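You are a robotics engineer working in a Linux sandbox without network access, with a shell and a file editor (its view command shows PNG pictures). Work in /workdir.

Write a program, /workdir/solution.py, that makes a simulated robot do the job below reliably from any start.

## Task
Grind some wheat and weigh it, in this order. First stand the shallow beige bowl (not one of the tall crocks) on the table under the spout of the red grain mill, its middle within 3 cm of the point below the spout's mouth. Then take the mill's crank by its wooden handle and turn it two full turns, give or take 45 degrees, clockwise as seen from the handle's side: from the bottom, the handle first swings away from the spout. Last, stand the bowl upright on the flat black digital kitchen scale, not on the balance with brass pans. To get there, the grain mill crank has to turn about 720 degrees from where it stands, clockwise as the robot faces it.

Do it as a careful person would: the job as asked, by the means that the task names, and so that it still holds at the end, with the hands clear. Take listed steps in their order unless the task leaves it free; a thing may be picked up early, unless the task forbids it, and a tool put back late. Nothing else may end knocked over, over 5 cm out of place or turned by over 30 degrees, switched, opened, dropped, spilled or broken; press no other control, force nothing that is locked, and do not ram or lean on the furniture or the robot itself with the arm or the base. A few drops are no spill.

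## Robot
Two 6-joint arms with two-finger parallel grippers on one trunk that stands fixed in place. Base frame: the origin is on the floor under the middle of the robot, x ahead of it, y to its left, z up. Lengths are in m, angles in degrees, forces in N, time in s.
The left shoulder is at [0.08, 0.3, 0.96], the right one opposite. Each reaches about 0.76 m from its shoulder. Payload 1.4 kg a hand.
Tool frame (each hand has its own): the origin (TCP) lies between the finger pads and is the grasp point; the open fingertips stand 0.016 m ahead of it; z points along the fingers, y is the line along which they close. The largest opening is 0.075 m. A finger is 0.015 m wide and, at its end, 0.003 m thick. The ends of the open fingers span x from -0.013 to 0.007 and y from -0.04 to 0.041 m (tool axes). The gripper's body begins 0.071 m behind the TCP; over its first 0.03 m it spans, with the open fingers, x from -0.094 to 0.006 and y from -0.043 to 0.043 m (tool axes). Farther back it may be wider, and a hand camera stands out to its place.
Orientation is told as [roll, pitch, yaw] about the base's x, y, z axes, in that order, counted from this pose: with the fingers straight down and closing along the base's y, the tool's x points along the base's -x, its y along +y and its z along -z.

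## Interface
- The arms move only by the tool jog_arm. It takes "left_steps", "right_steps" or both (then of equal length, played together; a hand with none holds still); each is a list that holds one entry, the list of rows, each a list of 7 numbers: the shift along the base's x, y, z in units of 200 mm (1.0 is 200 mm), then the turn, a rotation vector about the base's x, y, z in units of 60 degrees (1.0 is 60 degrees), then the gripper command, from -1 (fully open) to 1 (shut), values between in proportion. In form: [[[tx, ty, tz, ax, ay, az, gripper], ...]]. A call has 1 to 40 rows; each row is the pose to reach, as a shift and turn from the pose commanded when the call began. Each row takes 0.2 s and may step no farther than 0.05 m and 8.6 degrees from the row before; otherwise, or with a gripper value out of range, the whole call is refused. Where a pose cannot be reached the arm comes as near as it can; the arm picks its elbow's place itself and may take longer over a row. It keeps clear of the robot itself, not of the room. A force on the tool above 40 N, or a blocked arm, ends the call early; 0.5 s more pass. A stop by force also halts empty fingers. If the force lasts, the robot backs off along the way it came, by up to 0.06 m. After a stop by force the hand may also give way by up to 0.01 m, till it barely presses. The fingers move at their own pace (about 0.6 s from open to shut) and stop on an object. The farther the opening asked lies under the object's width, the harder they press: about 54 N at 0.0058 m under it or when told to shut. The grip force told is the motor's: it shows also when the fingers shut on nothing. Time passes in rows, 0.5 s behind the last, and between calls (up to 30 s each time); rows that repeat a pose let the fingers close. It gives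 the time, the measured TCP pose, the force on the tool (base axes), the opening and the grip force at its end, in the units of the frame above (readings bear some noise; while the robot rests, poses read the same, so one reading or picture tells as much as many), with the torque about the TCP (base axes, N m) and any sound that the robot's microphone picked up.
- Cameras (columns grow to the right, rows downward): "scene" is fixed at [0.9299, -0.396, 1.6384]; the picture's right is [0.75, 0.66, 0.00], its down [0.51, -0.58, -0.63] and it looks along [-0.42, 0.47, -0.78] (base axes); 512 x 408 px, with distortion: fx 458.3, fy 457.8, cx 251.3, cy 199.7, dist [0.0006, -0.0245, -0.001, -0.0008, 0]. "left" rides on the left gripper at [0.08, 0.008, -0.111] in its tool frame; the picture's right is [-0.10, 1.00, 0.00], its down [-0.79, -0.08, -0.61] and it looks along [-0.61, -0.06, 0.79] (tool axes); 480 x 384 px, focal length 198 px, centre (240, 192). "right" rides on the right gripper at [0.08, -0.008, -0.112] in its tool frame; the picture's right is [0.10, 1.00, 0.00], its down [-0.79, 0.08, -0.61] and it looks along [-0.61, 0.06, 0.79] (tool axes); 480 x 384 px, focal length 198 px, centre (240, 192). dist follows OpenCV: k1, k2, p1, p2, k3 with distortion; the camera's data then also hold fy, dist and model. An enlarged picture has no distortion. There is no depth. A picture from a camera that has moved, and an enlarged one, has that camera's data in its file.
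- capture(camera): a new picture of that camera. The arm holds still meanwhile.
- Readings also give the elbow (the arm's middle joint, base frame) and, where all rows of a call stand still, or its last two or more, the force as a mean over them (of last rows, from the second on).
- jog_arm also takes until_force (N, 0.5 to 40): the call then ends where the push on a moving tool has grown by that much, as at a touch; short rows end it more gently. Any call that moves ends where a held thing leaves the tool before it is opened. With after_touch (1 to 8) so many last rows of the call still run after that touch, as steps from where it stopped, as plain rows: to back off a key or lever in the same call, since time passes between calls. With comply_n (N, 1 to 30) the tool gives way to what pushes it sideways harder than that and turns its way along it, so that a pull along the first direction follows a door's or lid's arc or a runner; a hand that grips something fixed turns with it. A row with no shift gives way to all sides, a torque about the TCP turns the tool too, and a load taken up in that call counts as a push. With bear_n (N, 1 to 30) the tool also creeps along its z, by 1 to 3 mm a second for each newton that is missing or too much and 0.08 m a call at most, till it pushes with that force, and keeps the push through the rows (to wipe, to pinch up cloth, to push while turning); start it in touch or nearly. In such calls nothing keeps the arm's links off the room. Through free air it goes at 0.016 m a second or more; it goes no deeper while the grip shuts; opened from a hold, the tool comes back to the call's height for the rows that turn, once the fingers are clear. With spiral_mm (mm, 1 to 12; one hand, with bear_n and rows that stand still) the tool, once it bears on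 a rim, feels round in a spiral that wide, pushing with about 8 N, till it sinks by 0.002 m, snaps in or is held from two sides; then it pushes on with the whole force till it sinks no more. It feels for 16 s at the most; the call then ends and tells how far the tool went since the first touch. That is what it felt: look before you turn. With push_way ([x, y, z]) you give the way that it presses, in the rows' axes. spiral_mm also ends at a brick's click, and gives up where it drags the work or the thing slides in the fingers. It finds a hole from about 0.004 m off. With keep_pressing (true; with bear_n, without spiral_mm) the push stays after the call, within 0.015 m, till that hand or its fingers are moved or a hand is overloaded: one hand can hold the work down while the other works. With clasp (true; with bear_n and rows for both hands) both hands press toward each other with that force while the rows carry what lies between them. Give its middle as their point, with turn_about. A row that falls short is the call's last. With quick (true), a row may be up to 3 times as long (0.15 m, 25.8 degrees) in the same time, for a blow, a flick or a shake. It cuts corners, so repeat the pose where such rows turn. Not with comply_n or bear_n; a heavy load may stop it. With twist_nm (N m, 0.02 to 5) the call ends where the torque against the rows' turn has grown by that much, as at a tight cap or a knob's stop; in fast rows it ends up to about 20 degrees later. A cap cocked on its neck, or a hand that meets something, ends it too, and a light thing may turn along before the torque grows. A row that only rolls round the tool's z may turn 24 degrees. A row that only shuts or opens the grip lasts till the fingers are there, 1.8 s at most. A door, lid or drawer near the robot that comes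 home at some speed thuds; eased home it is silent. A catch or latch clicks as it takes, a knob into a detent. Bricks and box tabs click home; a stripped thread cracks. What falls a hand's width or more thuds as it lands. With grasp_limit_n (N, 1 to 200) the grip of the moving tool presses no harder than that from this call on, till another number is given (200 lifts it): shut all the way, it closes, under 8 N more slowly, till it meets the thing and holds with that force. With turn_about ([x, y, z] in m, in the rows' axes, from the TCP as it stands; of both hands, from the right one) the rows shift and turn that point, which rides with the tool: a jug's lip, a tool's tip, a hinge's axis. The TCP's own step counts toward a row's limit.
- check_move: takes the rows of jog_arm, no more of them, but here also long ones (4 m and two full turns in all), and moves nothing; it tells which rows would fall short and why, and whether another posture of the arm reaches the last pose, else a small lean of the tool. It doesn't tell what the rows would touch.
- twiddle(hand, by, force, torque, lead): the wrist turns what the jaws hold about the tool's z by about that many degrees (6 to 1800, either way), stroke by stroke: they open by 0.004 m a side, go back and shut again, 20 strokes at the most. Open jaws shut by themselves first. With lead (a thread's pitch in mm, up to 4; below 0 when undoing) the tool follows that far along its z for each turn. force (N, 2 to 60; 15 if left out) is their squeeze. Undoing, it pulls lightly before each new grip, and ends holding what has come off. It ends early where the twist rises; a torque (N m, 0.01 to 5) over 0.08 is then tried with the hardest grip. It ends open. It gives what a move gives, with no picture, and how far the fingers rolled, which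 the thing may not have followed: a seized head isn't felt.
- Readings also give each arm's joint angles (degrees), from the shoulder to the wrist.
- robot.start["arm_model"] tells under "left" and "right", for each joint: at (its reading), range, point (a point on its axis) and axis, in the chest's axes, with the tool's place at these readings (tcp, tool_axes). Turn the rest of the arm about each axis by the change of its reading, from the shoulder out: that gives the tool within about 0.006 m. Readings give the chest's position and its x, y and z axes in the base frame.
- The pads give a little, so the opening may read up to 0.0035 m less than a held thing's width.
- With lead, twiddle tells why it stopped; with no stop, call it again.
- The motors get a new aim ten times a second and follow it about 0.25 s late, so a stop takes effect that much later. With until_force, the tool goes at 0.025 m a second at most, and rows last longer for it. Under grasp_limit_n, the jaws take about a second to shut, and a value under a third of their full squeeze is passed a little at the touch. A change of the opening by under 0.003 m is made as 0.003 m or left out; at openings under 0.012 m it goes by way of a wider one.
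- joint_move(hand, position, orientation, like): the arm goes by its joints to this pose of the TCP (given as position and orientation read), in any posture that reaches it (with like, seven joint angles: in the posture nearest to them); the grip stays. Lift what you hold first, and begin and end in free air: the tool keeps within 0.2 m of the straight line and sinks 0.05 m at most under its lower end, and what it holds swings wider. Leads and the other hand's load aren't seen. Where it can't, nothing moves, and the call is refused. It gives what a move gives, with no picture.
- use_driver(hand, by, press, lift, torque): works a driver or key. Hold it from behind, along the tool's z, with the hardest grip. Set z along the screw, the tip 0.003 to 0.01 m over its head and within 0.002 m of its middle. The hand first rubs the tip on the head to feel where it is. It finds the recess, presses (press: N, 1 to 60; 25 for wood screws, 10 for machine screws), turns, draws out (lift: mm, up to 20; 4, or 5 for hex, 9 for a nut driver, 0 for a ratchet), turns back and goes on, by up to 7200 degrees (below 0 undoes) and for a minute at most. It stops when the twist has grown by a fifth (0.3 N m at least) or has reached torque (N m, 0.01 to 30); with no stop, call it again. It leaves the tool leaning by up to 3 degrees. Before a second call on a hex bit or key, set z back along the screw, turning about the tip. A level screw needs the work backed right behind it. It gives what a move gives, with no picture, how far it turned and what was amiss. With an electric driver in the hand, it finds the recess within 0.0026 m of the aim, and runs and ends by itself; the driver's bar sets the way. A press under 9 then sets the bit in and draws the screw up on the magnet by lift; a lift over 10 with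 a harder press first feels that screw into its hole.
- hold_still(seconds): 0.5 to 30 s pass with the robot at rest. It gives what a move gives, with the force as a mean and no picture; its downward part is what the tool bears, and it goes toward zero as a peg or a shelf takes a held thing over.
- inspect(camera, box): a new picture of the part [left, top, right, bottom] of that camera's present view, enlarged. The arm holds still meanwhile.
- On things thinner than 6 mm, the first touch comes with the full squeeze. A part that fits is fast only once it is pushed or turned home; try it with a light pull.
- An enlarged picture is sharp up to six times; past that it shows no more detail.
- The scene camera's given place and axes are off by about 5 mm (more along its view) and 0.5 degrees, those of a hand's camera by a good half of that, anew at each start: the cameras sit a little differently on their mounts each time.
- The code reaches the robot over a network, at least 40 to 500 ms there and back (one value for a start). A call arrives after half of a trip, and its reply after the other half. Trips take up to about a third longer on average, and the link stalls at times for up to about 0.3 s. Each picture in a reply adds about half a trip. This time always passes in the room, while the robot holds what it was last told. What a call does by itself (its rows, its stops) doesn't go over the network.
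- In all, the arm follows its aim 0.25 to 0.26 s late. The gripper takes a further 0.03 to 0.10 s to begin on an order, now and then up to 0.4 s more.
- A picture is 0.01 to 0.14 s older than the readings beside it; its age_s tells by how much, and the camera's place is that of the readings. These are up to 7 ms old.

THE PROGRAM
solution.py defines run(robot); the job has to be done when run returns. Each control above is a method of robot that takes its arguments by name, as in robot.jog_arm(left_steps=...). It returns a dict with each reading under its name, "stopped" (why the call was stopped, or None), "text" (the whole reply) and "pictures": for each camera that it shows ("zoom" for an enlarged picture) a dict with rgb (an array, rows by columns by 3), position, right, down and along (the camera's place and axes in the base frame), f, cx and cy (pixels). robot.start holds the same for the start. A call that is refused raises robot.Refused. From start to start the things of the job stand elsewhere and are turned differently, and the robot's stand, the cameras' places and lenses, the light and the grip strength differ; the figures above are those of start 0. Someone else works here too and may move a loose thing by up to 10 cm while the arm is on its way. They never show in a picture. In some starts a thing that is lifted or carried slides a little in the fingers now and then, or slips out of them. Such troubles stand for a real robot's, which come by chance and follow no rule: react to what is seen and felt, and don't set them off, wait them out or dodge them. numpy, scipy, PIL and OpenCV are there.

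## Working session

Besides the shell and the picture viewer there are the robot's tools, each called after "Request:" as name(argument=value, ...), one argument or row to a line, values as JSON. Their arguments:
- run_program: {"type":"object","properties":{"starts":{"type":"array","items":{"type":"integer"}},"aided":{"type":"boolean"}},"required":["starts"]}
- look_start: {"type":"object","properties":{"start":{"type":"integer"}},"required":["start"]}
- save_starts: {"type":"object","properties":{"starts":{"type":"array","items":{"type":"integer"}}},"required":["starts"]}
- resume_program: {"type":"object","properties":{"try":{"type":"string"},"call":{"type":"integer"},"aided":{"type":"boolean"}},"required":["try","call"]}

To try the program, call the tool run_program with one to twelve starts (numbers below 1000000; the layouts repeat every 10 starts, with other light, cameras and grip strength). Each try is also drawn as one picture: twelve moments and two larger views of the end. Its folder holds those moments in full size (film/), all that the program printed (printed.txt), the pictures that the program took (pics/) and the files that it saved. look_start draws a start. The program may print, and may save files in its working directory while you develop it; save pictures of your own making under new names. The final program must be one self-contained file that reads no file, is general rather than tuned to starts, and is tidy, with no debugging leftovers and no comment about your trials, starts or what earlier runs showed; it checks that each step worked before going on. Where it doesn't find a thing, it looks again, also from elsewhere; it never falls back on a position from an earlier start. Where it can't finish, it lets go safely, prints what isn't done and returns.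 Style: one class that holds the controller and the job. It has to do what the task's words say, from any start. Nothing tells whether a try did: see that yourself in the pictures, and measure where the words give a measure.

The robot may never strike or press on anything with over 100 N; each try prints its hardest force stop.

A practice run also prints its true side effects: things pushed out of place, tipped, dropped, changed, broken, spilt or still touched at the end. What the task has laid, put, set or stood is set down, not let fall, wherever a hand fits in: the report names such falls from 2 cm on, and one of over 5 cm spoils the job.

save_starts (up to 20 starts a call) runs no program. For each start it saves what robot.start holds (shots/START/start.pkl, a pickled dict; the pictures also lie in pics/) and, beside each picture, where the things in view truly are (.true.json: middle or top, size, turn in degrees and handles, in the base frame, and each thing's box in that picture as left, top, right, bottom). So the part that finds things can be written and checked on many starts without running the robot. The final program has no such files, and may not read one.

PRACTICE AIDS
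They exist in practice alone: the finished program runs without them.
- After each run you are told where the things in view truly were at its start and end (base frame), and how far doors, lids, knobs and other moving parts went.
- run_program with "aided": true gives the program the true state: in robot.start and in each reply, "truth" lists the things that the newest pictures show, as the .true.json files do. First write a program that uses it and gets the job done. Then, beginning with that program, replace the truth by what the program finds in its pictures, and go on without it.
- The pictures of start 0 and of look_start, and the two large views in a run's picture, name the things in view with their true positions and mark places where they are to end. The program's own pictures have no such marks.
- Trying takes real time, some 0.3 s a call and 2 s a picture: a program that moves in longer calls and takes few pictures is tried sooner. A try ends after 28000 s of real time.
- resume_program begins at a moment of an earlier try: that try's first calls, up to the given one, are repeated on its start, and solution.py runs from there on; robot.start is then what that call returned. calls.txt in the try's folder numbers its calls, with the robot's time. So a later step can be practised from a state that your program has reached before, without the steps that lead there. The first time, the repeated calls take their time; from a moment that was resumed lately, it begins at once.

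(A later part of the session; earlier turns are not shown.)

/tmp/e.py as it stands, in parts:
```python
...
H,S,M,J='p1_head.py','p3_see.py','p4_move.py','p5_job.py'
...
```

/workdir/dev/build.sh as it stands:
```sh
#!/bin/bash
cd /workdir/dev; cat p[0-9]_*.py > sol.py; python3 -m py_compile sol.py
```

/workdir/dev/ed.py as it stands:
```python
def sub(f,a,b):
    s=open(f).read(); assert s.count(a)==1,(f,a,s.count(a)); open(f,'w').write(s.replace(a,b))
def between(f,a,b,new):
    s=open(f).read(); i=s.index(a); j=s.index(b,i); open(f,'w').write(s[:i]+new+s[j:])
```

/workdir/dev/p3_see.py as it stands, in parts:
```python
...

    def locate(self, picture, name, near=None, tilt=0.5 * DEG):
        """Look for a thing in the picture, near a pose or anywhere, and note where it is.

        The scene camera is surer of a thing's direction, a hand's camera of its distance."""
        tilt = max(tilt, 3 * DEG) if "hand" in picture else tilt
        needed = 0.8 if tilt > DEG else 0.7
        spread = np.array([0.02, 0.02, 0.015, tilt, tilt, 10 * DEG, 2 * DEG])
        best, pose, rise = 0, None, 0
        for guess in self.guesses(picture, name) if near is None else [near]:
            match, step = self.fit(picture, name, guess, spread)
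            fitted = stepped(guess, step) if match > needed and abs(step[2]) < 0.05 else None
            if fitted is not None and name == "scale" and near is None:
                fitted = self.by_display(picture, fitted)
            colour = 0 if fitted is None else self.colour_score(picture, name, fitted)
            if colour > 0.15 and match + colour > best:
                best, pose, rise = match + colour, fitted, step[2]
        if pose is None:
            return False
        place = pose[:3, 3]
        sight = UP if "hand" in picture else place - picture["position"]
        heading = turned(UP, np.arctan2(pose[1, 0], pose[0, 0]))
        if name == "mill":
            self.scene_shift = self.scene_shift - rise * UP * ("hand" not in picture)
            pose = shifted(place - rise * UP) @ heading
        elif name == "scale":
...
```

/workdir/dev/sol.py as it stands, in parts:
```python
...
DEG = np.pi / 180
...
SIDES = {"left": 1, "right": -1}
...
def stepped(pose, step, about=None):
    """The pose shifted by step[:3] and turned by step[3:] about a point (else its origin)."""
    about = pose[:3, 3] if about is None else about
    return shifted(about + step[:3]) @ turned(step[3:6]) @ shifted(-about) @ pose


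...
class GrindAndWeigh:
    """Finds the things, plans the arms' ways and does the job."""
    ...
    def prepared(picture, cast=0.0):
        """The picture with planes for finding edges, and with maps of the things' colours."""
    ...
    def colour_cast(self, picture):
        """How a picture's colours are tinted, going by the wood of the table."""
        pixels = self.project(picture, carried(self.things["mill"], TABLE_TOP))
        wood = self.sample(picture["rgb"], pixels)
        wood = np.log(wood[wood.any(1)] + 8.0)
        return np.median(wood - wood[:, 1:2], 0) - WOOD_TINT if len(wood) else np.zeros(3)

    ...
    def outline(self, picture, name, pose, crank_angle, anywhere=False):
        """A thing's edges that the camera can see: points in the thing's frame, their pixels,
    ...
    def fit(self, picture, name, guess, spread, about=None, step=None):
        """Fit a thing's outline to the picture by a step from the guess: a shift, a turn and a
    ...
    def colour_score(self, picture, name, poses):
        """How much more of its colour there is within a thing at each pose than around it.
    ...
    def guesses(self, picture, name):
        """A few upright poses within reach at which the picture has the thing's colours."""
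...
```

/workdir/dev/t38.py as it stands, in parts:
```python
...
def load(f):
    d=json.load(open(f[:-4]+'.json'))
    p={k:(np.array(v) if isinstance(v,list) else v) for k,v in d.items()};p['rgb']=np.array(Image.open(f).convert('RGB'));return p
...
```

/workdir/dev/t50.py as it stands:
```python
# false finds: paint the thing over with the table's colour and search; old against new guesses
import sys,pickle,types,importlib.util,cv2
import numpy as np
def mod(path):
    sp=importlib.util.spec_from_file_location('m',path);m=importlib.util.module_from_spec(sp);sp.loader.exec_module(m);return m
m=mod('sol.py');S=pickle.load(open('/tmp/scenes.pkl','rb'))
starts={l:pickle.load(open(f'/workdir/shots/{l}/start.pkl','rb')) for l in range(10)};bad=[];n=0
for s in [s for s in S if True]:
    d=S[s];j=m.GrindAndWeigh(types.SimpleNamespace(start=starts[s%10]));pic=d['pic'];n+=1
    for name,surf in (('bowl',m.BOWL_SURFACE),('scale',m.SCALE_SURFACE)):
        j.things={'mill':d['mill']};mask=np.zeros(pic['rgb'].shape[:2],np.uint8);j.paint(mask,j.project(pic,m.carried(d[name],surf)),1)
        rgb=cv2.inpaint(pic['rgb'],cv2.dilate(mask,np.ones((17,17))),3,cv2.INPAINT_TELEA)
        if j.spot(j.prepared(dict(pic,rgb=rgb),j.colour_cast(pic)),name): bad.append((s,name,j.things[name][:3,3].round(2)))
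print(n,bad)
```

View /workdir/pics/o5.png

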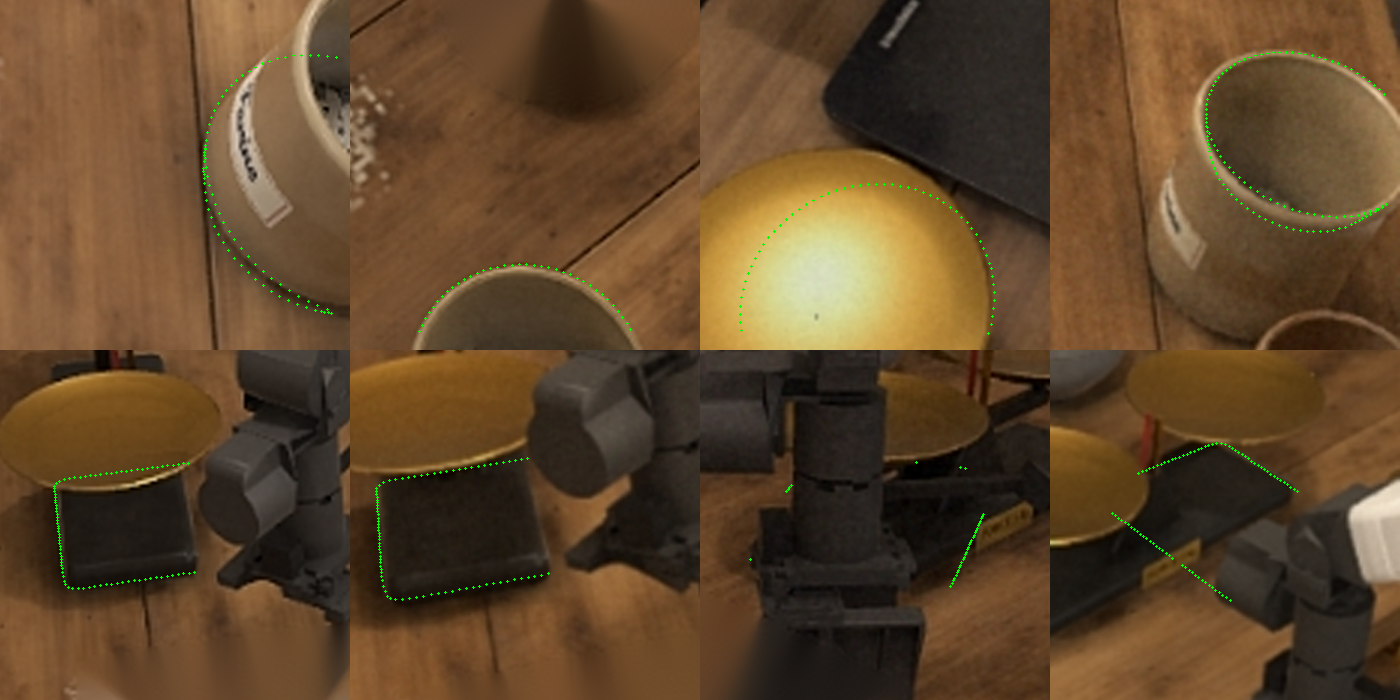

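```bash
cd /workdir/dev; export OMP_NUM_THREADS=1; cat > t53.py <<'E'
import sys,pickle,types,importlib.util,cv2
import numpy as np
def mod(path):
    sp=importlib.util.spec_from_file_location('m',path);m=importlib.util.module_from_spec(sp);sp.loader.exec_module(m);return m
m=mod('sol.py');S=pickle.load(open('/tmp/scenes.pkl','rb'));DEG=m.DEG
starts={l:pickle.load(open(f'/workdir/shots/{l}/start.pkl','rb')) for l in range(10)};out={'bowl':[],'scale':[]}
for s in S:
    d=S[s];j=m.GrindAndWeigh(types.SimpleNamespace(start=starts[s%10]));pic=d['pic']
    j.things={'mill':d['mill']};p=j.prepared(pic,j.colour_cast(pic))
    for name in out:
        best=None
        for k,g in enumerate(j.guesses(p,name)):
            if np.linalg.norm((g-d[name])[:2,3])>0.06: continue
            mm,st=j.fit(p,name,g,np.array([.02,.02,.015,.5*DEG,.5*DEG,10*DEG,2*DEG]));f=m.stepped(g,st);c=j.colour_score(p,name,f)
            if best is None or mm+c>best[1]+best[2]: best=(s,mm,c,j.outline(p,name,f,0)[-1],st[2],f)
        out[name].append(best[:5]);j.things[name]=best[5]
pickle.dump(out,open('/tmp/true_scores.pkl','wb'))
np.set_printoptions(precision=3,suppress=True,linewidth=150)
for name in out:
    a=np.array(out[name]);print(name,np.percentile(a[:,1:],[0,1,5,25,50,95,100],axis=0))
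    for k in (1,2,3): print(a[np.argsort(a[:,k])[:6]])
E
timeout 570 python t53.py
```

```text
bowl [[ 0.868  0.327  0.503 -0.013]
 [ 0.887  0.609  0.713 -0.012]
 [ 0.906  0.777  0.936 -0.007]
 [ 0.948  0.911  1.    -0.001]
 [ 0.963  0.956  1.     0.002]
 [ 0.993  0.996  1.     0.014]
 [ 1.     1.     1.     0.02 ]]
[[535.      0.868   0.967   1.      0.015]
 [ 16.      0.885   0.992   1.      0.008]
 [569.      0.887   0.949   1.      0.009]
 [552.      0.894   0.987   1.      0.006]
 [540.      0.895   0.985   1.      0.007]
 [128.      0.898   0.952   1.      0.012]]
[[113.      0.947   0.327   0.503   0.   ]
 [144.      0.959   0.585   1.      0.   ]
 [148.      0.96    0.609   0.713  -0.003]
 [571.      0.976   0.72    0.913  -0.003]
 [564.      0.986   0.727   1.      0.001]
 [ 54.      0.986   0.752   1.     -0.001]]
[[113.      0.947   0.327   0.503   0.   ]
 [140.      0.97    0.796   0.692   0.002]
 [148.      0.96    0.609   0.713  -0.003]
 [571.      0.976   0.72    0.913  -0.003]
 [ 31.      0.969   0.845   0.923   0.009]
 [550.      0.992   0.819   0.923  -0.005]]
scale [[ 0.773  0.543  0.5   -0.042]
 [ 0.803  0.554  0.564 -0.035]
 [ 0.871  0.609  0.675 -0.019]
 [ 0.942  0.76   0.805 -0.007]
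 [ 0.973  0.851  0.942 -0.001]
 [ 1.     0.952  1.     0.012]
 [ 1.     0.999  1.     0.02 ]]
[[520.      0.773   0.806   1.     -0.005]
 [540.      0.779   0.718   1.      0.003]
 [563.      0.803   0.919   0.818  -0.002]
 [ 48.      0.805   0.745   1.      0.006]
 [118.      0.825   0.688   1.      0.003]
 [ 60.      0.846   0.979   0.935   0.017]]
[[ 17.      0.907   0.543   0.766   0.01 ]
 [533.      0.948   0.548   0.5    -0.008]
 [574.      0.964   0.554   0.727  -0.019]
 [560.      0.883   0.566   1.      0.005]
 [525.      0.982   0.579   0.734  -0.019]
 [ 19.      0.98    0.586   0.662   0.005]]
[[533.      0.948   0.548   0.5    -0.008]
 [ 23.      1.      0.855   0.526  -0.008]
 [559.      0.989   0.63    0.565  -0.013]
 [ 13.      0.896   0.661   0.623  -0.006]
 [ 29.      0.98    0.668   0.649  -0.013]
 [ 19.      0.98    0.586   0.662   0.005]]
```

```bash
cd /workdir/dev; export OMP_NUM_THREADS=1; cat > /tmp/e.py <<'E'
import sys; sys.path.insert(0,'/workdir/dev')
from ed import sub
f='/workdir/dev/p3_see.py'
sub(f,'''    def locate(self, picture, name, near=None, tilt=0.5 * DEG):
''','''    def evidence_needed(self, picture, name, pose):
        """While an arm may hide the true thing, one seen at a new place must be beyond doubt."""
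        known = name in self.things and np.linalg.norm((pose - self.things[name])[:3, 3]) < 0.15
        clear_view = "hand" in picture or len(self.parked) == len(SIDES)
        return 0 if known or clear_view or name == "mill" else 1.4

    def locate(self, picture, name, near=None, tilt=0.5 * DEG):
''')
sub(f,'''            if colour > 0.15 and match + colour > best:
                best, pose, rise = match + colour, fitted, step[2]
''','''            evidence = match + colour
            if colour > 0.15 and evidence > max(best, self.evidence_needed(picture, name, fitted)):
                best, pose, rise = evidence, fitted, step[2]
''')
E
python /tmp/e.py; ./build.sh; awk 'length>100' sol.py; diff sol.py bak11/sol.py; grep -n "locate(" sol.py; (timeout 560 python t46.py True '[(1,1,1)]')
```

```text
634,639d633
<     def evidence_needed(self, picture, name, pose):
<         """While an arm may hide the true thing, one seen at a new place must be beyond doubt."""
<         known = name in self.things and np.linalg.norm((pose - self.things[name])[:3, 3]) < 0.15
<         clear_view = "hand" in picture or len(self.parked) == len(SIDES)
<         return 0 if known or clear_view or name == "mill" else 1.4
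< 
654,656c648,649
<             evidence = match + colour
<             if colour > 0.15 and evidence > max(best, self.evidence_needed(picture, name, fitted)):
<                 best, pose, rise = evidence, fitted, step[2]
---
>             if colour > 0.15 and match + colour > best:
>                 best, pose, rise = match + colour, fitted, step[2]
640:    def locate(self, picture, name, near=None, tilt=0.5 * DEG):
935:        return (name in self.things and self.locate(picture, name, self.things[name])
936:                or self.locate(picture, name)
937:                or name == "bowl" and self.locate(picture, name, tilt=12 * DEG))
1101:                        or not self.locate(self.picture("scene"), "bowl", way[-1])
```

```bash
cd /workdir/dev; export OMP_NUM_THREADS=1; (python t46.py True '[(1,1,1)]' > /tmp/t46.out 2>&1; python t50.py > /tmp/t50.out 2>&1; python fakerobot.py 'range(10)' > /tmp/fake.out 2>&1; echo done) 
```

```text
Still running in the background as job /tmp/bash_jobs.1000/62a747c69a66 (pid 13734).
```

```bash
cat /tmp/t46.out /tmp/t50.out; tail -15 /tmp/fake.out
```

```text
(1, 1, 1) {'old': [], 'new': ['113bowl']} [0.0043 0.009  0.0161]
199 []
3 l-0.13/t0s13 r0.93/t0s12 l>190(0.99) l>360(1.00) l>550(0.99) l>720(1.00) l0.31/t0s13 r0.72/t0s4 rows 968 calls 87 10s
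The wheat is ground and the bowl stands on the scale.
2 l-0.24/t7s13 r0.55/t14s12 l>50(0.72) l>130(0.36) l>210(1.00) l>320(1.00) l>410(0.72) l>490(0.36) l>570(1.00) l>720(0.68) l-0.31/t0s13 r0.93/t0s10 rows 1593 calls 135 22s
The wheat is ground and the bowl stands on the scale.
4 l-1.00/t63s11 r0.02/t63s10 relay l-1.00/t63s4 r0.03/t63s2 l-0.11/t0s13 r0.89/t0s12 l>170(1.00) l>350(0.99) l>540(1.00) l>720(1.00) l-0.16/t0s13 r0.73/t0s4 rows 1263 calls 111 23s
The wheat is ground and the bowl stands on the scale.
5 l-1.00/t0s13 r0.93/t0s12 l>180(1.00) l>360(1.00) l>540(1.00) l>720(1.00) l-0.92/t0s6 r0.98/t0s0 rows 1063 calls 89 15s
The wheat is ground and the bowl stands on the scale.
6 l-1.00/t0s13 r0.78/t0s12 l>190(0.99) l>360(1.00) l>550(0.99) l>720(1.00) l-0.41/t0s13 r0.90/t0s5 rows 1026 calls 88 12s
The wheat is ground and the bowl stands on the scale.
7 l-1.00/t0s13 r0.93/t0s12 l>190(1.00) l>360(1.00) l>550(1.00) l>720(1.00) l-0.09/t0s13 r0.93/t0s5 rows 988 calls 87 12s
The wheat is ground and the bowl stands on the scale.
9 l-0.84/t21s13 r0.33/t21s12 l>40(1.00) l>220(0.77) l>400(1.00) l>580(0.77) l>720(1.00) l-0.19/t0s13 r0.81/t0s12 rows 1013 calls 101 13s
The wheat is ground and the bowl stands on the scale.
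8 l0.52/t7s12 r-0.29/t7s6 l>160(1.00) l>320(1.00) l>400(1.00) l>570(1.00) l>720(1.00) l0.34/t0s13 r-0.22/t0s6 rows 1053 calls 98 15s
```

```bash
cd /workdir/dev; mkdir -p bak12; cp p*_*.py sol.py bak12/; cp sol.py ../solution.py; grep -c "The wheat is ground" /tmp/fake.out; python -m pyflakes ../solution.py 2>&1 | head
```

```text
10
python3.13: No module named pyflakes
```

Request:
run_program(
  starts=[150,151,152,153,154,155,156,157,158,159],
)

```text
start 150: the program ran to its end; ended at 458 s after 164 calls; force stops 0; side effects: none; picture: runs/050_start150/film.png
truly, at the start (base frame, m): flour bowl middle [0.735, 0.114, 0.871], turned 109.0 degrees; grain mill catching spot top [0.71, 0.185, 0.84], turned -90.0 degrees; grain mill crank middle [0.524, 0.31, 0.952], turned to -0.0 degrees (shut 0.0, open 360.0); kitchen scale pan top [0.676, -0.12, 0.858], turned 90.0 degrees; kitchen scale middle [0.694, -0.12, 0.849], turned 90.0 degrees; left balance tray middle [0.82, -0.355, 0.958], turned to 0.0 degrees (shut -12.0, open 12.0)
truly, at the end (base frame, m): flour bowl middle [0.669, -0.114, 0.889], turned 147.0 degrees; grain mill catching spot top [0.71, 0.185, 0.84], turned -90.0 degrees; grain mill crank middle [0.524, 0.306, 0.952], turned to 717.1 degrees (shut 0.0, open 360.0); kitchen scale pan top [0.676, -0.12, 0.858], turned 90.0 degrees
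truly, parts that move: grain mill crank turns from 0 (shut) to 360 (open) degrees: -0 at the start, -0 to 717.1 on the way, 717.1 at the end; left balance tray turns from -12 (shut) to 12 (open) degrees: 0 at the start, 0 to 0 on the way, 0 at the end; kitchen scale tare button slides from 0 (shut) to 2 (open) mm: -0 at the start, -0 to -0 on the way, -0 at the end; utensil drawer slides from 0 (shut) to 319 (open) mm: 0 at the start, 0 to 0 on the way, 0 at the end; balance beam turns from -9 (shut) to 9 (open) degrees: -0 at the start, -0 to -0 on the way, -0 at the end
The wheat is ground and the bowl stands on the scale.

start 151: the program ran to its end; ended at 539 s after 195 calls; force stops 0; side effects: none; picture: runs/050_start151/film.png
truly, at the start (base frame, m): flour bowl middle [0.669, 0.251, 0.871], turned -67.0 degrees; grain mill catching spot top [0.66, 0.335, 0.84], turned -90.0 degrees; grain mill crank middle [0.474, 0.46, 0.952], turned to -0.0 degrees (shut 0.0, open 360.0); kitchen scale pan top [0.615, 0.03, 0.858], turned 90.0 degrees; kitchen scale middle [0.633, 0.03, 0.849], turned 90.0 degrees; half kilo weight middle [0.63, -0.59, 0.87], turned -90.0 degrees; kitchen balance middle [0.77, -0.33, 0.92], turned -90.0 degrees; balance beam middle [0.77, -0.33, 0.921], turned to -0.0 degrees (shut -9.0, open 9.0); kitchen scale tare button middle [0.719, 0.085, 0.859], slid to -0.0 (shut 0.0, open 0.002); left balance tray middle [0.77, -0.205, 0.958], turned to 0.0 degrees (shut -12.0, open 12.0); utensil drawer middle [0.736, 0.107, 0.712], slid to 0.0 (shut 0.0, open 0.319); tool drawer middle [0.736, -0.53, 0.712], slid to 0.0 (shut 0.0, open 0.319)
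truly, at the end (base frame, m): flour bowl middle [0.613, 0.04, 0.889], turned -43.0 degrees; grain mill catching spot top [0.66, 0.335, 0.84], turned -90.0 degrees; grain mill crank middle [0.474, 0.454, 0.952], turned to 716.3 degrees (shut 0.0, open 360.0); kitchen scale pan top [0.615, 0.03, 0.858], turned 90.0 degrees
truly, parts that move: grain mill crank turns from 0 (shut) to 360 (open) degrees: -0 at the start, -0.3 to 716.4 on the way, 716.3 at the end; balance beam turns from -9 (shut) to 9 (open) degrees: -0 at the start, -0 to -0 on the way, -0 at the end; kitchen scale tare button slides from 0 (shut) to 2 (open) mm: -0 at the start, -0 to -0 on the way, -0 at the end; left balance tray turns from -12 (shut) to 12 (open) degrees: 0 at the start, 0 to 0 on the way, 0 at the end; utensil drawer slides from 0 (shut) to 319 (open) mm: 0 at the start, 0 to 0 on the way, 0 at the end; tool drawer slides from 0 (shut) to 319 (open) mm: 0 at the start, 0 to 0 on the way, 0 at the end
The wheat is ground and the bowl stands on the scale.

start 152: the program ran to its end; ended at 542 s after 208 calls; force stops 0; side effects: none; picture: runs/050_start152/film.png
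truly, at the start (base frame, m): flour bowl middle [0.762, -0.084, 0.871], turned -42.0 degrees; grain mill catching spot top [0.51, -0.015, 0.84], turned -90.0 degrees; grain mill crank middle [0.324, 0.11, 0.952], turned to -0.0 degrees (shut 0.0, open 360.0); kitchen scale pan top [0.593, -0.32, 0.858], turned 90.0 degrees; kitchen scale middle [0.611, -0.32, 0.849], turned 90.0 degrees; utensil drawer middle [0.586, -0.243, 0.712], slid to 0.0 (shut 0.0, open 0.319); kitchen scale tare button middle [0.697, -0.265, 0.859], slid to -0.0 (shut 0.0, open 0.002); left balance tray middle [0.62, -0.555, 0.958], turned to 0.0 degrees (shut -12.0, open 12.0); bread roll middle [0.636, 0.65, 0.923]; kitchen balance middle [0.62, -0.68, 0.92], turned -90.0 degrees; balance beam middle [0.62, -0.68, 0.921], turned to -0.0 degrees (shut -9.0, open 9.0)
truly, at the end (base frame, m): flour bowl middle [0.598, -0.318, 0.889], turned -48.0 degrees; grain mill catching spot top [0.51, -0.015, 0.84], turned -90.0 degrees; grain mill crank middle [0.324, 0.108, 0.952], turned to 718.6 degrees (shut 0.0, open 360.0); kitchen scale pan top [0.593, -0.32, 0.858], turned 90.0 degrees
truly, parts that move: grain mill crank turns from 0 (shut) to 360 (open) degrees: -0 at the start, -0 to 718.6 on the way, 718.6 at the end; utensil drawer slides from 0 (shut) to 319 (open) mm: 0 at the start, 0 to 0 on the way, 0 at the end; kitchen scale tare button slides from 0 (shut) to 2 (open) mm: -0 at the start, -0 to -0 on the way, -0 at the end; left balance tray turns from -12 (shut) to 12 (open) degrees: 0 at the start, 0 to 0 on the way, 0 at the end; balance beam turns from -9 (shut) to 9 (open) degrees: -0 at the start, -0 to -0 on the way, -0 at the end; right balance tray turns from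 -12 (shut) to 12 (open) degrees: 0 at the start, 0 to 0 on the way, 0 at the end
The wheat is ground and the bowl stands on the scale.

start 153: the program ran to its end; ended at 310 s after 127 calls; force stops 0; side effects: none; picture: runs/050_start153/film.png
truly, at the start (base frame, m): flour bowl middle [0.721, -0.156, 0.871], turned -167.0 degrees; grain mill catching spot top [0.704, -0.088, 0.84], turned -135.0 degrees; grain mill crank middle [0.66, 0.132, 0.952], turned to -0.0 degrees (shut 0.0, open 360.0); kitchen scale pan top [0.536, -0.273, 0.858], turned 45.0 degrees; kitchen scale middle [0.549, -0.286, 0.849], turned 45.0 degrees; kitchen scale tare button middle [0.648, -0.308, 0.859], slid to -0.0 (shut 0.0, open 0.002); left balance tray middle [0.4, -0.548, 0.958], turned to 0.0 degrees (shut -12.0, open 12.0); utensil drawer middle [0.596, -0.304, 0.712], slid to 0.0 (shut 0.0, open 0.319); kitchen balance middle [0.311, -0.636, 0.92], turned -135.0 degrees; balance beam middle [0.311, -0.636, 0.921], turned to -0.0 degrees (shut -9.0, open 9.0)
truly, at the end (base frame, m): flour bowl middle [0.535, -0.267, 0.889], turned 142.0 degrees; grain mill catching spot top [0.704, -0.088, 0.84], turned -135.0 degrees; grain mill crank middle [0.656, 0.127, 0.953], turned to 716.0 degrees (shut 0.0, open 360.0); kitchen scale pan top [0.536, -0.273, 0.858], turned 45.0 degrees; right balance tray middle [0.223, -0.725, 0.958], turned to 0.0 degrees (shut -12.0, open 12.0); half kilo weight middle [0.028, -0.721, 0.87], turned -135.0 degrees; balance beam middle [0.311, -0.636, 0.921], turned to -0.0 degrees (shut -9.0, open 9.0); kitchen balance middle [0.311, -0.636, 0.92], turned -135.0 degrees; left balance tray middle [0.4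, -0.548, 0.958], turned to 0.0 degrees (shut -12.0, open 12.0); two hundred gram weight middle [-0.018, -0.767, 0.862], turned -135.0 degrees; two hundred gram weight middle [-0.057, -0.806, 0.862], turned -135.0 degrees; hundred gram weight middle [-0.092, -0.841, 0.858], turned -135.0 degrees; tool drawer middle [0.146, -0.754, 0.712], slid to 0.0 (shut 0.0, open 0.319)
truly, parts that move: grain mill crank turns from 0 (shut) to 360 (open) degrees: -0 at the start, -0 to 716 on the way, 716 at the end; kitchen scale tare button slides from 0 (shut) to 2 (open) mm: -0 at the start, -0 to -0 on the way, -0 at the end; left balance tray turns from -12 (shut) to 12 (open) degrees: 0 at the start, 0 to 0 on the way, 0 at the end; utensil drawer slides from 0 (shut) to 319 (open) mm: 0 at the start, 0 to 0 on the way, 0 at the end; balance beam turns from -9 (shut) to 9 (open) degrees: -0 at the start, -0 to -0 on the way, -0 at the end; dial turns from 0 (shut) to 355 (open) degrees: 0 at the start, 0 to 0 on the way, 0 at the end; tool drawer slides from 0 (shut) to 319 (open) mm: 0 at the start, 0 to 0 on the way, 0 at the end; right balance tray turns from -12 (shut) to 12 (open) degrees: 0 at the start, 0 to 0 on the way, 0 at the end
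The wheat is ground and the bowl stands on the scale.

start 154: the program ran to its end; ended at 434 s after 171 calls; force stops 0; side effects: none; picture: runs/050_start154/film.png
truly, at the start (base frame, m): flour bowl middle [0.904, -0.306, 0.871], turned -161.0 degrees; grain mill catching spot top [0.704, -0.159, 0.84], turned -135.0 degrees; grain mill crank middle [0.66, 0.061, 0.952], turned to -0.0 degrees (shut 0.0, open 360.0); kitchen scale pan top [0.543, -0.337, 0.858], turned 45.0 degrees; kitchen scale middle [0.556, -0.349, 0.849], turned 45.0 degrees; kitchen scale tare button middle [0.655, -0.371, 0.859], slid to -0.0 (shut 0.0, open 0.002); left balance tray middle [0.399, -0.619, 0.958], turned to 0.0 degrees (shut -12.0, open 12.0); utensil drawer middle [0.596, -0.375, 0.712], slid to 0.0 (shut 0.0, open 0.319)
truly, at the end (base frame, m): flour bowl middle [0.532, -0.335, 0.889], turned 149.0 degrees; grain mill catching spot top [0.704, -0.159, 0.84], turned -135.0 degrees; grain mill crank middle [0.654, 0.055, 0.953], turned to 714.3 degrees (shut 0.0, open 360.0); kitchen scale pan top [0.543, -0.337, 0.858], turned 45.0 degrees; right balance tray middle [0.223, -0.796, 0.958], turned to 0.0 degrees (shut -12.0, open 12.0); balance beam middle [0.311, -0.707, 0.921], turned to -0.0 degrees (shut -9.0, open 9.0); half kilo weight middle [0.028, -0.792, 0.87], turned -135.0 degrees; left balance tray middle [0.399, -0.619, 0.958], turned to 0.0 degrees (shut -12.0, open 12.0); kitchen balance middle [0.311, -0.707, 0.92], turned -135.0 degrees; two hundred gram weight middle [-0.018, -0.838, 0.862], turned -135.0 degrees; two hundred gram weight middle [-0.057, -0.877, 0.862], turned -135.0 degrees
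truly, parts that move: grain mill crank turns from 0 (shut) to 360 (open) degrees: -0 at the start, -0 to 714.4 on the way, 714.3 at the end; kitchen scale tare button slides from 0 (shut) to 2 (open) mm: -0 at the start, -0 to -0 on the way, -0 at the end; left balance tray turns from -12 (shut) to 12 (open) degrees: 0 at the start, 0 to 0 on the way, 0 at the end; utensil drawer slides from 0 (shut) to 319 (open) mm: 0 at the start, 0 to 0 on the way, 0 at the end; balance beam turns from -9 (shut) to 9 (open) degrees: -0 at the start, -0 to -0 on the way, -0 at the end; right balance tray turns from -12 (shut) to 12 (open) degrees: 0 at the start, 0 to 0 on the way, 0 at the end
The wheat is ground and the bowl stands on the scale.

start 155: the program ran to its end; ended at 387 s after 148 calls; force stops 0; side effects: none; picture: runs/050_start155/film.png
truly, at the start (base frame, m): flour bowl middle [0.728, -0.472, 0.871], turned -109.0 degrees; grain mill catching spot top [0.562, -0.301, 0.84], turned -135.0 degrees; grain mill crank middle [0.519, -0.081, 0.952], turned to -0.0 degrees (shut 0.0, open 360.0); kitchen scale pan top [0.406, -0.576, 0.858], turned 45.0 degrees; left balance tray middle [0.258, -0.76, 0.958], turned to 0.0 degrees (shut -12.0, open 12.0); kitchen scale middle [0.419, -0.588, 0.849], turned 45.0 degrees; kitchen balance middle [0.17, -0.849, 0.92], turned -135.0 degrees; kitchen scale tare button middle [0.518, -0.61, 0.859], slid to -0.0 (shut 0.0, open 0.002)
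truly, at the end (base frame, m): flour bowl middle [0.405, -0.568, 0.889], turned -123.0 degrees; grain mill catching spot top [0.562, -0.301, 0.84], turned -135.0 degrees; grain mill crank middle [0.522, -0.078, 0.952], turned to 722.6 degrees (shut 0.0, open 360.0); kitchen scale pan top [0.406, -0.576, 0.858], turned 45.0 degrees; left balance tray middle [0.258, -0.76, 0.958], turned to 0.0 degrees (shut -12.0, open 12.0); balance beam middle [0.17, -0.848, 0.921], turned to -0.0 degrees (shut -9.0, open 9.0); soap drawer middle [0.086, 0.751, 0.752], slid to 0.0 (shut 0.0, open 0.19); kitchen balance middle [0.17, -0.849, 0.92], turned -135.0 degrees; kitchen scale middle [0.419, -0.588, 0.849], turned 45.0 degrees; right balance tray middle [0.081, -0.937, 0.958], turned to 0.0 degrees (shut -12.0, open 12.0)
truly, parts that move: grain mill crank turns from 0 (shut) to 360 (open) degrees: -0 at the start, -0 to 722.6 on the way, 722.6 at the end; left balance tray turns from -12 (shut) to 12 (open) degrees: 0 at the start, 0 to 0 on the way, 0 at the end; kitchen scale tare button slides from 0 (shut) to 2 (open) mm: -0 at the start, -0 to -0 on the way, -0 at the end; soap drawer slides from 0 (shut) to 190 (open) mm: 0 at the start, 0 to 0 on the way, 0 at the end; coffee mill crank turns from 0 (shut) to 360 (open) degrees: 0 at the start, 0 to 0 on the way, 0 at the end; wax drawer slides from 0 (shut) to 190 (open) mm: 0 at the start, 0 to 0 on the way, 0 at the end; utensil drawer slides from 0 (shut) to 319 (open) mm: 0 at the start, 0 to 0 on the way, 0 at the end; balance beam turns from -9 (shut) to 9 (open) degrees: -0 at the start, -0 to -0 on the way, -0 at the end
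The wheat is ground and the bowl stands on the scale.

start 156: the program ran to its end; ended at 369 s after 149 calls; force stops 0; side effects: none; picture: runs/050_start156/film.png
truly, at the start (base frame, m): flour bowl middle [0.764, -0.38, 0.871], turned -117.0 degrees; grain mill catching spot top [0.704, -0.159, 0.84], turned -135.0 degrees; grain mill crank middle [0.66, 0.061, 0.952], turned to -0.0 degrees (shut 0.0, open 360.0); kitchen scale pan top [0.522, -0.409, 0.858], turned 45.0 degrees; kitchen scale middle [0.534, -0.422, 0.849], turned 45.0 degrees; left balance tray middle [0.399, -0.619, 0.958], turned to 0.0 degrees (shut -12.0, open 12.0); kitchen scale tare button middle [0.634, -0.443, 0.859], slid to -0.0 (shut 0.0, open 0.002); utensil drawer middle [0.596, -0.375, 0.712], slid to 0.0 (shut 0.0, open 0.319)
truly, at the end (base frame, m): flour bowl middle [0.518, -0.407, 0.889], turned 172.0 degrees; grain mill catching spot top [0.704, -0.159, 0.84], turned -135.0 degrees; grain mill crank middle [0.666, 0.067, 0.953], turned to 725.4 degrees (shut 0.0, open 360.0); kitchen scale pan top [0.522, -0.409, 0.858], turned 45.0 degrees; right balance tray middle [0.223, -0.796, 0.958], turned to 0.0 degrees (shut -12.0, open 12.0); balance beam middle [0.311, -0.707, 0.921], turned to -0.0 degrees (shut -9.0, open 9.0); left balance tray middle [0.399, -0.619, 0.958], turned to 0.0 degrees (shut -12.0, open 12.0); half kilo weight middle [0.028, -0.792, 0.87], turned -135.0 degrees; kitchen balance middle [0.311, -0.707, 0.92], turned -135.0 degrees; two hundred gram weight middle [-0.018, -0.838, 0.862], turned -135.0 degrees; two hundred gram weight middle [-0.057, -0.877, 0.862], turned -135.0 degrees
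truly, parts that move: grain mill crank turns from 0 (shut) to 360 (open) degrees: -0 at the start, -0 to 725.4 on the way, 725.4 at the end; left balance tray turns from -12 (shut) to 12 (open) degrees: 0 at the start, 0 to 0 on the way, 0 at the end; kitchen scale tare button slides from 0 (shut) to 2 (open) mm: -0 at the start, -0 to -0 on the way, -0 at the end; utensil drawer slides from 0 (shut) to 319 (open) mm: 0 at the start, 0 to 0 on the way, 0 at the end; balance beam turns from -9 (shut) to 9 (open) degrees: -0 at the start, -0 to -0 on the way, -0 at the end; right balance tray turns from -12 (shut) to 12 (open) degrees: 0 at the start, 0 to 0 on the way, 0 at the end; dial turns from 0 (shut) to 355 (open) degrees: 0 at the start, 0 to 0 on the way, 0 at the end
The wheat is ground and the bowl stands on the scale.

start 157: the program ran to its end; ended at 314 s after 127 calls; force stops 0; side effects: none; picture: runs/050_start157/film.png
truly, at the start (base frame, m): flour bowl middle [0.754, -0.372, 0.871], turned -147.0 degrees; grain mill catching spot top [0.668, -0.194, 0.84], turned -135.0 degrees; grain mill crank middle [0.625, 0.026, 0.952], turned to -0.0 degrees (shut 0.0, open 360.0); kitchen scale pan top [0.434, -0.392, 0.858], turned 45.0 degrees; kitchen scale middle [0.447, -0.404, 0.849], turned 45.0 degrees; kitchen scale tare button middle [0.547, -0.426, 0.859], slid to -0.0 (shut 0.0, open 0.002); utensil drawer middle [0.561, -0.41, 0.712], slid to 0.0 (shut 0.0, open 0.319); left balance tray middle [0.364, -0.654, 0.958], turned to 0.0 degrees (shut -12.0, open 12.0)
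truly, at the end (base frame, m): flour bowl middle [0.429, -0.379, 0.889], turned 174.0 degrees; grain mill catching spot top [0.668, -0.194, 0.84], turned -135.0 degrees; grain mill crank middle [0.628, 0.028, 0.952], turned to 722.5 degrees (shut 0.0, open 360.0); kitchen scale pan top [0.434, -0.392, 0.858], turned 45.0 degrees; balance beam middle [0.276, -0.742, 0.921], turned to -0.0 degrees (shut -9.0, open 9.0); left balance tray middle [0.364, -0.654, 0.958], turned to 0.0 degrees (shut -12.0, open 12.0); right balance tray middle [0.187, -0.831, 0.958], turned to 0.0 degrees (shut -12.0, open 12.0); kitchen balance middle [0.276, -0.742, 0.92], turned -135.0 degrees; half kilo weight middle [-0.007, -0.827, 0.87], turned -135.0 degrees; two hundred gram weight middle [-0.053, -0.873, 0.862], turned -135.0 degrees; kitchen scale middle [0.447, -0.404, 0.849], turned 45.0 degrees
truly, parts that move: grain mill crank turns from 0 (shut) to 360 (open) degrees: -0 at the start, -0 to 722.5 on the way, 722.5 at the end; kitchen scale tare button slides from 0 (shut) to 2 (open) mm: -0 at the start, -0 to -0 on the way, -0 at the end; utensil drawer slides from 0 (shut) to 319 (open) mm: 0 at the start, 0 to 0 on the way, 0 at the end; left balance tray turns from -12 (shut) to 12 (open) degrees: 0 at the start, 0 to 0 on the way, 0 at the end; soap drawer slides from 0 (shut) to 190 (open) mm: 0 at the start, 0 to 0 on the way, 0 at the end; balance beam turns from -9 (shut) to 9 (open) degrees: -0 at the start, -0 to -0 on the way, -0 at the end; right balance tray turns from -12 (shut) to 12 (open) degrees: 0 at the start, 0 to 0 on the way, 0 at the end
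The wheat is ground and the bowl stands on the scale.

start 158: the program ran to its end; ended at 717 s after 242 calls; force stops 0; side effects: none; picture: runs/050_start158/film.png
truly, at the start (base frame, m): flour bowl middle [0.767, 0.143, 0.871], turned 175.0 degrees; grain mill catching spot top [0.71, 0.185, 0.84], turned -90.0 degrees; grain mill crank middle [0.524, 0.31, 0.952], turned to -0.0 degrees (shut 0.0, open 360.0); kitchen scale pan top [0.648, -0.12, 0.858], turned 90.0 degrees; kitchen scale middle [0.666, -0.12, 0.849], turned 90.0 degrees; kitchen scale tare button middle [0.752, -0.065, 0.859], slid to -0.0 (shut 0.0, open 0.002); left balance tray middle [0.82, -0.355, 0.958], turned to 0.0 degrees (shut -12.0, open 12.0)
truly, at the end (base frame, m): flour bowl middle [0.645, -0.117, 0.889], turned -166.0 degrees; grain mill catching spot top [0.71, 0.185, 0.84], turned -90.0 degrees; grain mill crank middle [0.524, 0.306, 0.952], turned to 717.2 degrees (shut 0.0, open 360.0); kitchen scale pan top [0.648, -0.12, 0.858], turned 90.0 degrees
truly, parts that move: grain mill crank turns from 0 (shut) to 360 (open) degrees: -0 at the start, -0.1 to 717.2 on the way, 717.2 at the end; kitchen scale tare button slides from 0 (shut) to 2 (open) mm: -0 at the start, -0 to -0 on the way, -0 at the end; left balance tray turns from -12 (shut) to 12 (open) degrees: 0 at the start, 0 to 0 on the way, 0 at the end; utensil drawer slides from 0 (shut) to 319 (open) mm: 0 at the start, 0 to 0 on the way, 0 at the end; balance beam turns from -9 (shut) to 9 (open) degrees: -0 at the start, -0 to -0 on the way, -0 at the end
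The wheat is ground and the bowl stands on the scale.

start 159: the program ran to its end; ended at 412 s after 173 calls; force stops 1, the hardest at 40 N; side effects: none; picture: runs/050_start159/film.png
truly, at the start (base frame, m): flour bowl middle [0.823, -0.273, 0.871], turned -8.0 degrees; grain mill catching spot top [0.739, -0.124, 0.84], turned -135.0 degrees; grain mill crank middle [0.696, 0.096, 0.952], turned to -0.0 degrees (shut 0.0, open 360.0); kitchen scale pan top [0.489, -0.305, 0.858], turned 45.0 degrees; kitchen scale middle [0.502, -0.318, 0.849], turned 45.0 degrees; kitchen scale tare button middle [0.602, -0.34, 0.859], slid to -0.0 (shut 0.0, open 0.002); utensil drawer middle [0.631, -0.339, 0.712], slid to 0.0 (shut 0.0, open 0.319); left balance tray middle [0.435, -0.583, 0.958], turned to 0.0 degrees (shut -12.0, open 12.0); kitchen balance middle [0.346, -0.672, 0.92], turned -135.0 degrees; balance beam middle [0.346, -0.672, 0.921], turned to -0.0 degrees (shut -9.0, open 9.0)
truly, at the end (base frame, m): flour bowl middle [0.491, -0.298, 0.889], turned -16.0 degrees; grain mill catching spot top [0.739, -0.124, 0.84], turned -135.0 degrees; grain mill crank middle [0.691, 0.092, 0.953], turned to 716.0 degrees (shut 0.0, open 360.0); right balance tray middle [0.258, -0.76, 0.958], turned to 0.0 degrees (shut -12.0, open 12.0); half kilo weight middle [0.064, -0.757, 0.87], turned -135.0 degrees; balance beam middle [0.346, -0.672, 0.921], turned to -0.0 degrees (shut -9.0, open 9.0); two hundred gram weight middle [0.018, -0.803, 0.862], turned -135.0 degrees; left balance tray middle [0.435, -0.583, 0.958], turned to 0.0 degrees (shut -12.0, open 12.0); kitchen balance middle [0.346, -0.672, 0.92], turned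 -135.0 degrees; two hundred gram weight middle [-0.021, -0.841, 0.862], turned -135.0 degrees; hundred gram weight middle [-0.057, -0.877, 0.858], turned -135.0 degrees
truly, parts that move: grain mill crank turns from 0 (shut) to 360 (open) degrees: -0 at the start, -0.2 to 716 on the way, 716 at the end; kitchen scale tare button slides from 0 (shut) to 2 (open) mm: -0 at the start, -0 to -0 on the way, -0 at the end; utensil drawer slides from 0 (shut) to 319 (open) mm: 0 at the start, 0 to 0 on the way, 0 at the end; left balance tray turns from -12 (shut) to 12 (open) degrees: 0 at the start, 0 to 0 on the way, 0 at the end; balance beam turns from -9 (shut) to 9 (open) degrees: -0 at the start, -0 to -0 on the way, -0 at the end; right balance tray turns from -12 (shut) to 12 (open) degrees: 0 at the start, 0 to 0 on the way, 0 at the end
The wheat is ground and the bowl stands on the scale.
```

```bash
cd /workdir/dev; export OMP_NUM_THREADS=1; cat spout2.py; python spout2.py ../runs/050_start15?
```

```text
# usage: spout2.py RUN : bowl (on the table) against the true goal, camera error taken from the bowl's true start
import sys,glob,json,pickle,types
from PIL import Image
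from sol import *
np.set_printoptions(suppress=True,precision=3)
def load(f):
    d=json.load(open(f[:-4]+'.json'))
    p={k:(np.array(v) if isinstance(v,list) else v) for k,v in d.items()};p['rgb']=np.array(Image.open(f).convert('RGB'));return p
def go(run,verbose):
    s=int(run.split('start')[1]);lay=s%10;true={}
    for k in range(lay,80,10):
        for n in ('scene','left','right'):
            for t in json.load(open(f'/workdir/shots/{k}/pics/000_{n}.true.json'))['things']: true.setdefault(t['name'],t)
    goal=np.array(true['grain mill catching spot']['top'][:2]);b0=np.array(true['flour bowl']['centre'][:2])
    j=GrindAndWeigh(types.SimpleNamespace(start=pickle.load(open(f'/workdir/shots/{lay}/start.pkl','rb'))))
    j.hidden=lambda p,pts,px: np.zeros(len(pts),bool)
    files=sorted(glob.glob(f'/workdir/runs/{run}/pics/*_scene.png'));seen=[]
    for f in files:
        p=j.prepared(load(f))
        if 'mill' not in j.things and not j.locate(p,'mill'): continue
        p['position']=p['position']+j.scene_shift
        if j.spot(p,'bowl'): seen.append((f.split('/')[-1][:3],j.things['bowl'][:3,3].copy()))
        ok=j.spot(p,'scale')
        if verbose: print(f[-13:-10],'bowl',j.things['bowl'][:3,3],'scale',ok and j.things['scale'][:3,3])
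    off=b0-seen[0][1][:2]
    print(run,'camera offset mm',(off*1e3).round(0),'mill goal seen-true mm',((j.place('mill')[:2]-goal)*1e3).round(0))
    print('   to spout mm:',' '.join(f'{n}:{1e3*np.linalg.norm(b[:2]+off-goal):.0f}' for n,b in seen))
for r in sys.argv[1:]: go(r.rstrip('v'),r.endswith('v'))
../runs/050_start150 camera offset mm [-11.   1.] mill goal seen-true mm [11. -3.]
   to spout mm: 000:75 001:75 002:75 003:75 014:75 047:7 054:7 075:7 091:7 107:7 124:7 137:7 144:7 164:123 171:123 197:302
../runs/050_start151 camera offset mm [-4. -1.] mill goal seen-true mm [ 7. -3.]
   to spout mm: 000:84 001:84 002:84 003:84 014:84 038:21 046:21 064:5 073:8 080:8 095:8 110:8 125:8 144:8 155:8 162:8 178:154 184:154 201:146 206:146 218:290 221:295 228:298
../runs/050_start152 camera offset mm [-1. -4.] mill goal seen-true mm [ 3. -1.]
   to spout mm: 000:261 001:261 002:261 003:261 014:222 022:222 030:222 062:13 070:13 087:13 104:13 122:13 139:13 155:13 172:13 188:13 200:13 213:13 224:303 227:309 233:302 236:317 242:317
../runs/050_start153 camera offset mm [-4.  2.] mill goal seen-true mm [ 2. -0.]
   to spout mm: 000:70 001:70 002:70 003:70 014:70 034:6 044:8 052:8 070:8 087:8 104:8 117:8 129:7 156:247
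../runs/050_start154 camera offset mm [0. 2.] mill goal seen-true mm [ 4. -4.]
   to spout mm: 000:248 001:248 002:248 003:248 017:248 056:49 063:49 077:8 087:4 096:4 103:4 122:4 138:4 155:4 168:4 179:4 196:291 199:250 205:247
../runs/050_start155 camera offset mm [ 5. -5.] mill goal seen-true mm [-3.  4.]
   to spout mm: 000:238 001:238 002:238 003:238 016:240 049:29 055:29 068:5 076:7 083:7 100:7 117:7 134:7 147:7 159:7 170:291 173:311 179:311
../runs/050_start156 camera offset mm [ 8. -3.] mill goal seen-true mm [-4.  2.]
   to spout mm: 000:229 001:229 002:229 003:229 015:164 023:164 031:164 053:12 062:10 069:10 084:10 101:10 116:10 130:10 141:10 171:314 178:309
../runs/050_start157 camera offset mm [-6. -2.] mill goal seen-true mm [8. 3.]
   to spout mm: 000:198 001:198 002:198 003:198 014:198 046:4 055:4 073:4 090:4 106:4 119:4 131:6 146:286 149:295 156:289
../runs/050_start158 camera offset mm [-9.  4.] mill goal seen-true mm [16. -3.]
   to spout mm: 000:71 001:71 002:71 003:71 015:71 033:17 042:2 054:2 061:2 080:2 096:2 110:2 128:2 140:2 145:2 153:2 159:2 167:2 174:2 182:2 189:2 197:2 202:2 209:2 214:2 221:2 226:2 233:2 238:2 245:2 251:2 267:308 270:307 278:308
../runs/050_start159 camera offset mm [-6. -6.] mill goal seen-true mm [9. 4.]
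   to spout mm: 000:171 001:171 002:171 003:171 014:171 045:9 057:6 067:7 074:7 088:7 107:7 123:7 140:7 154:7 166:7 177:7 195:365 198:304 206:301
```

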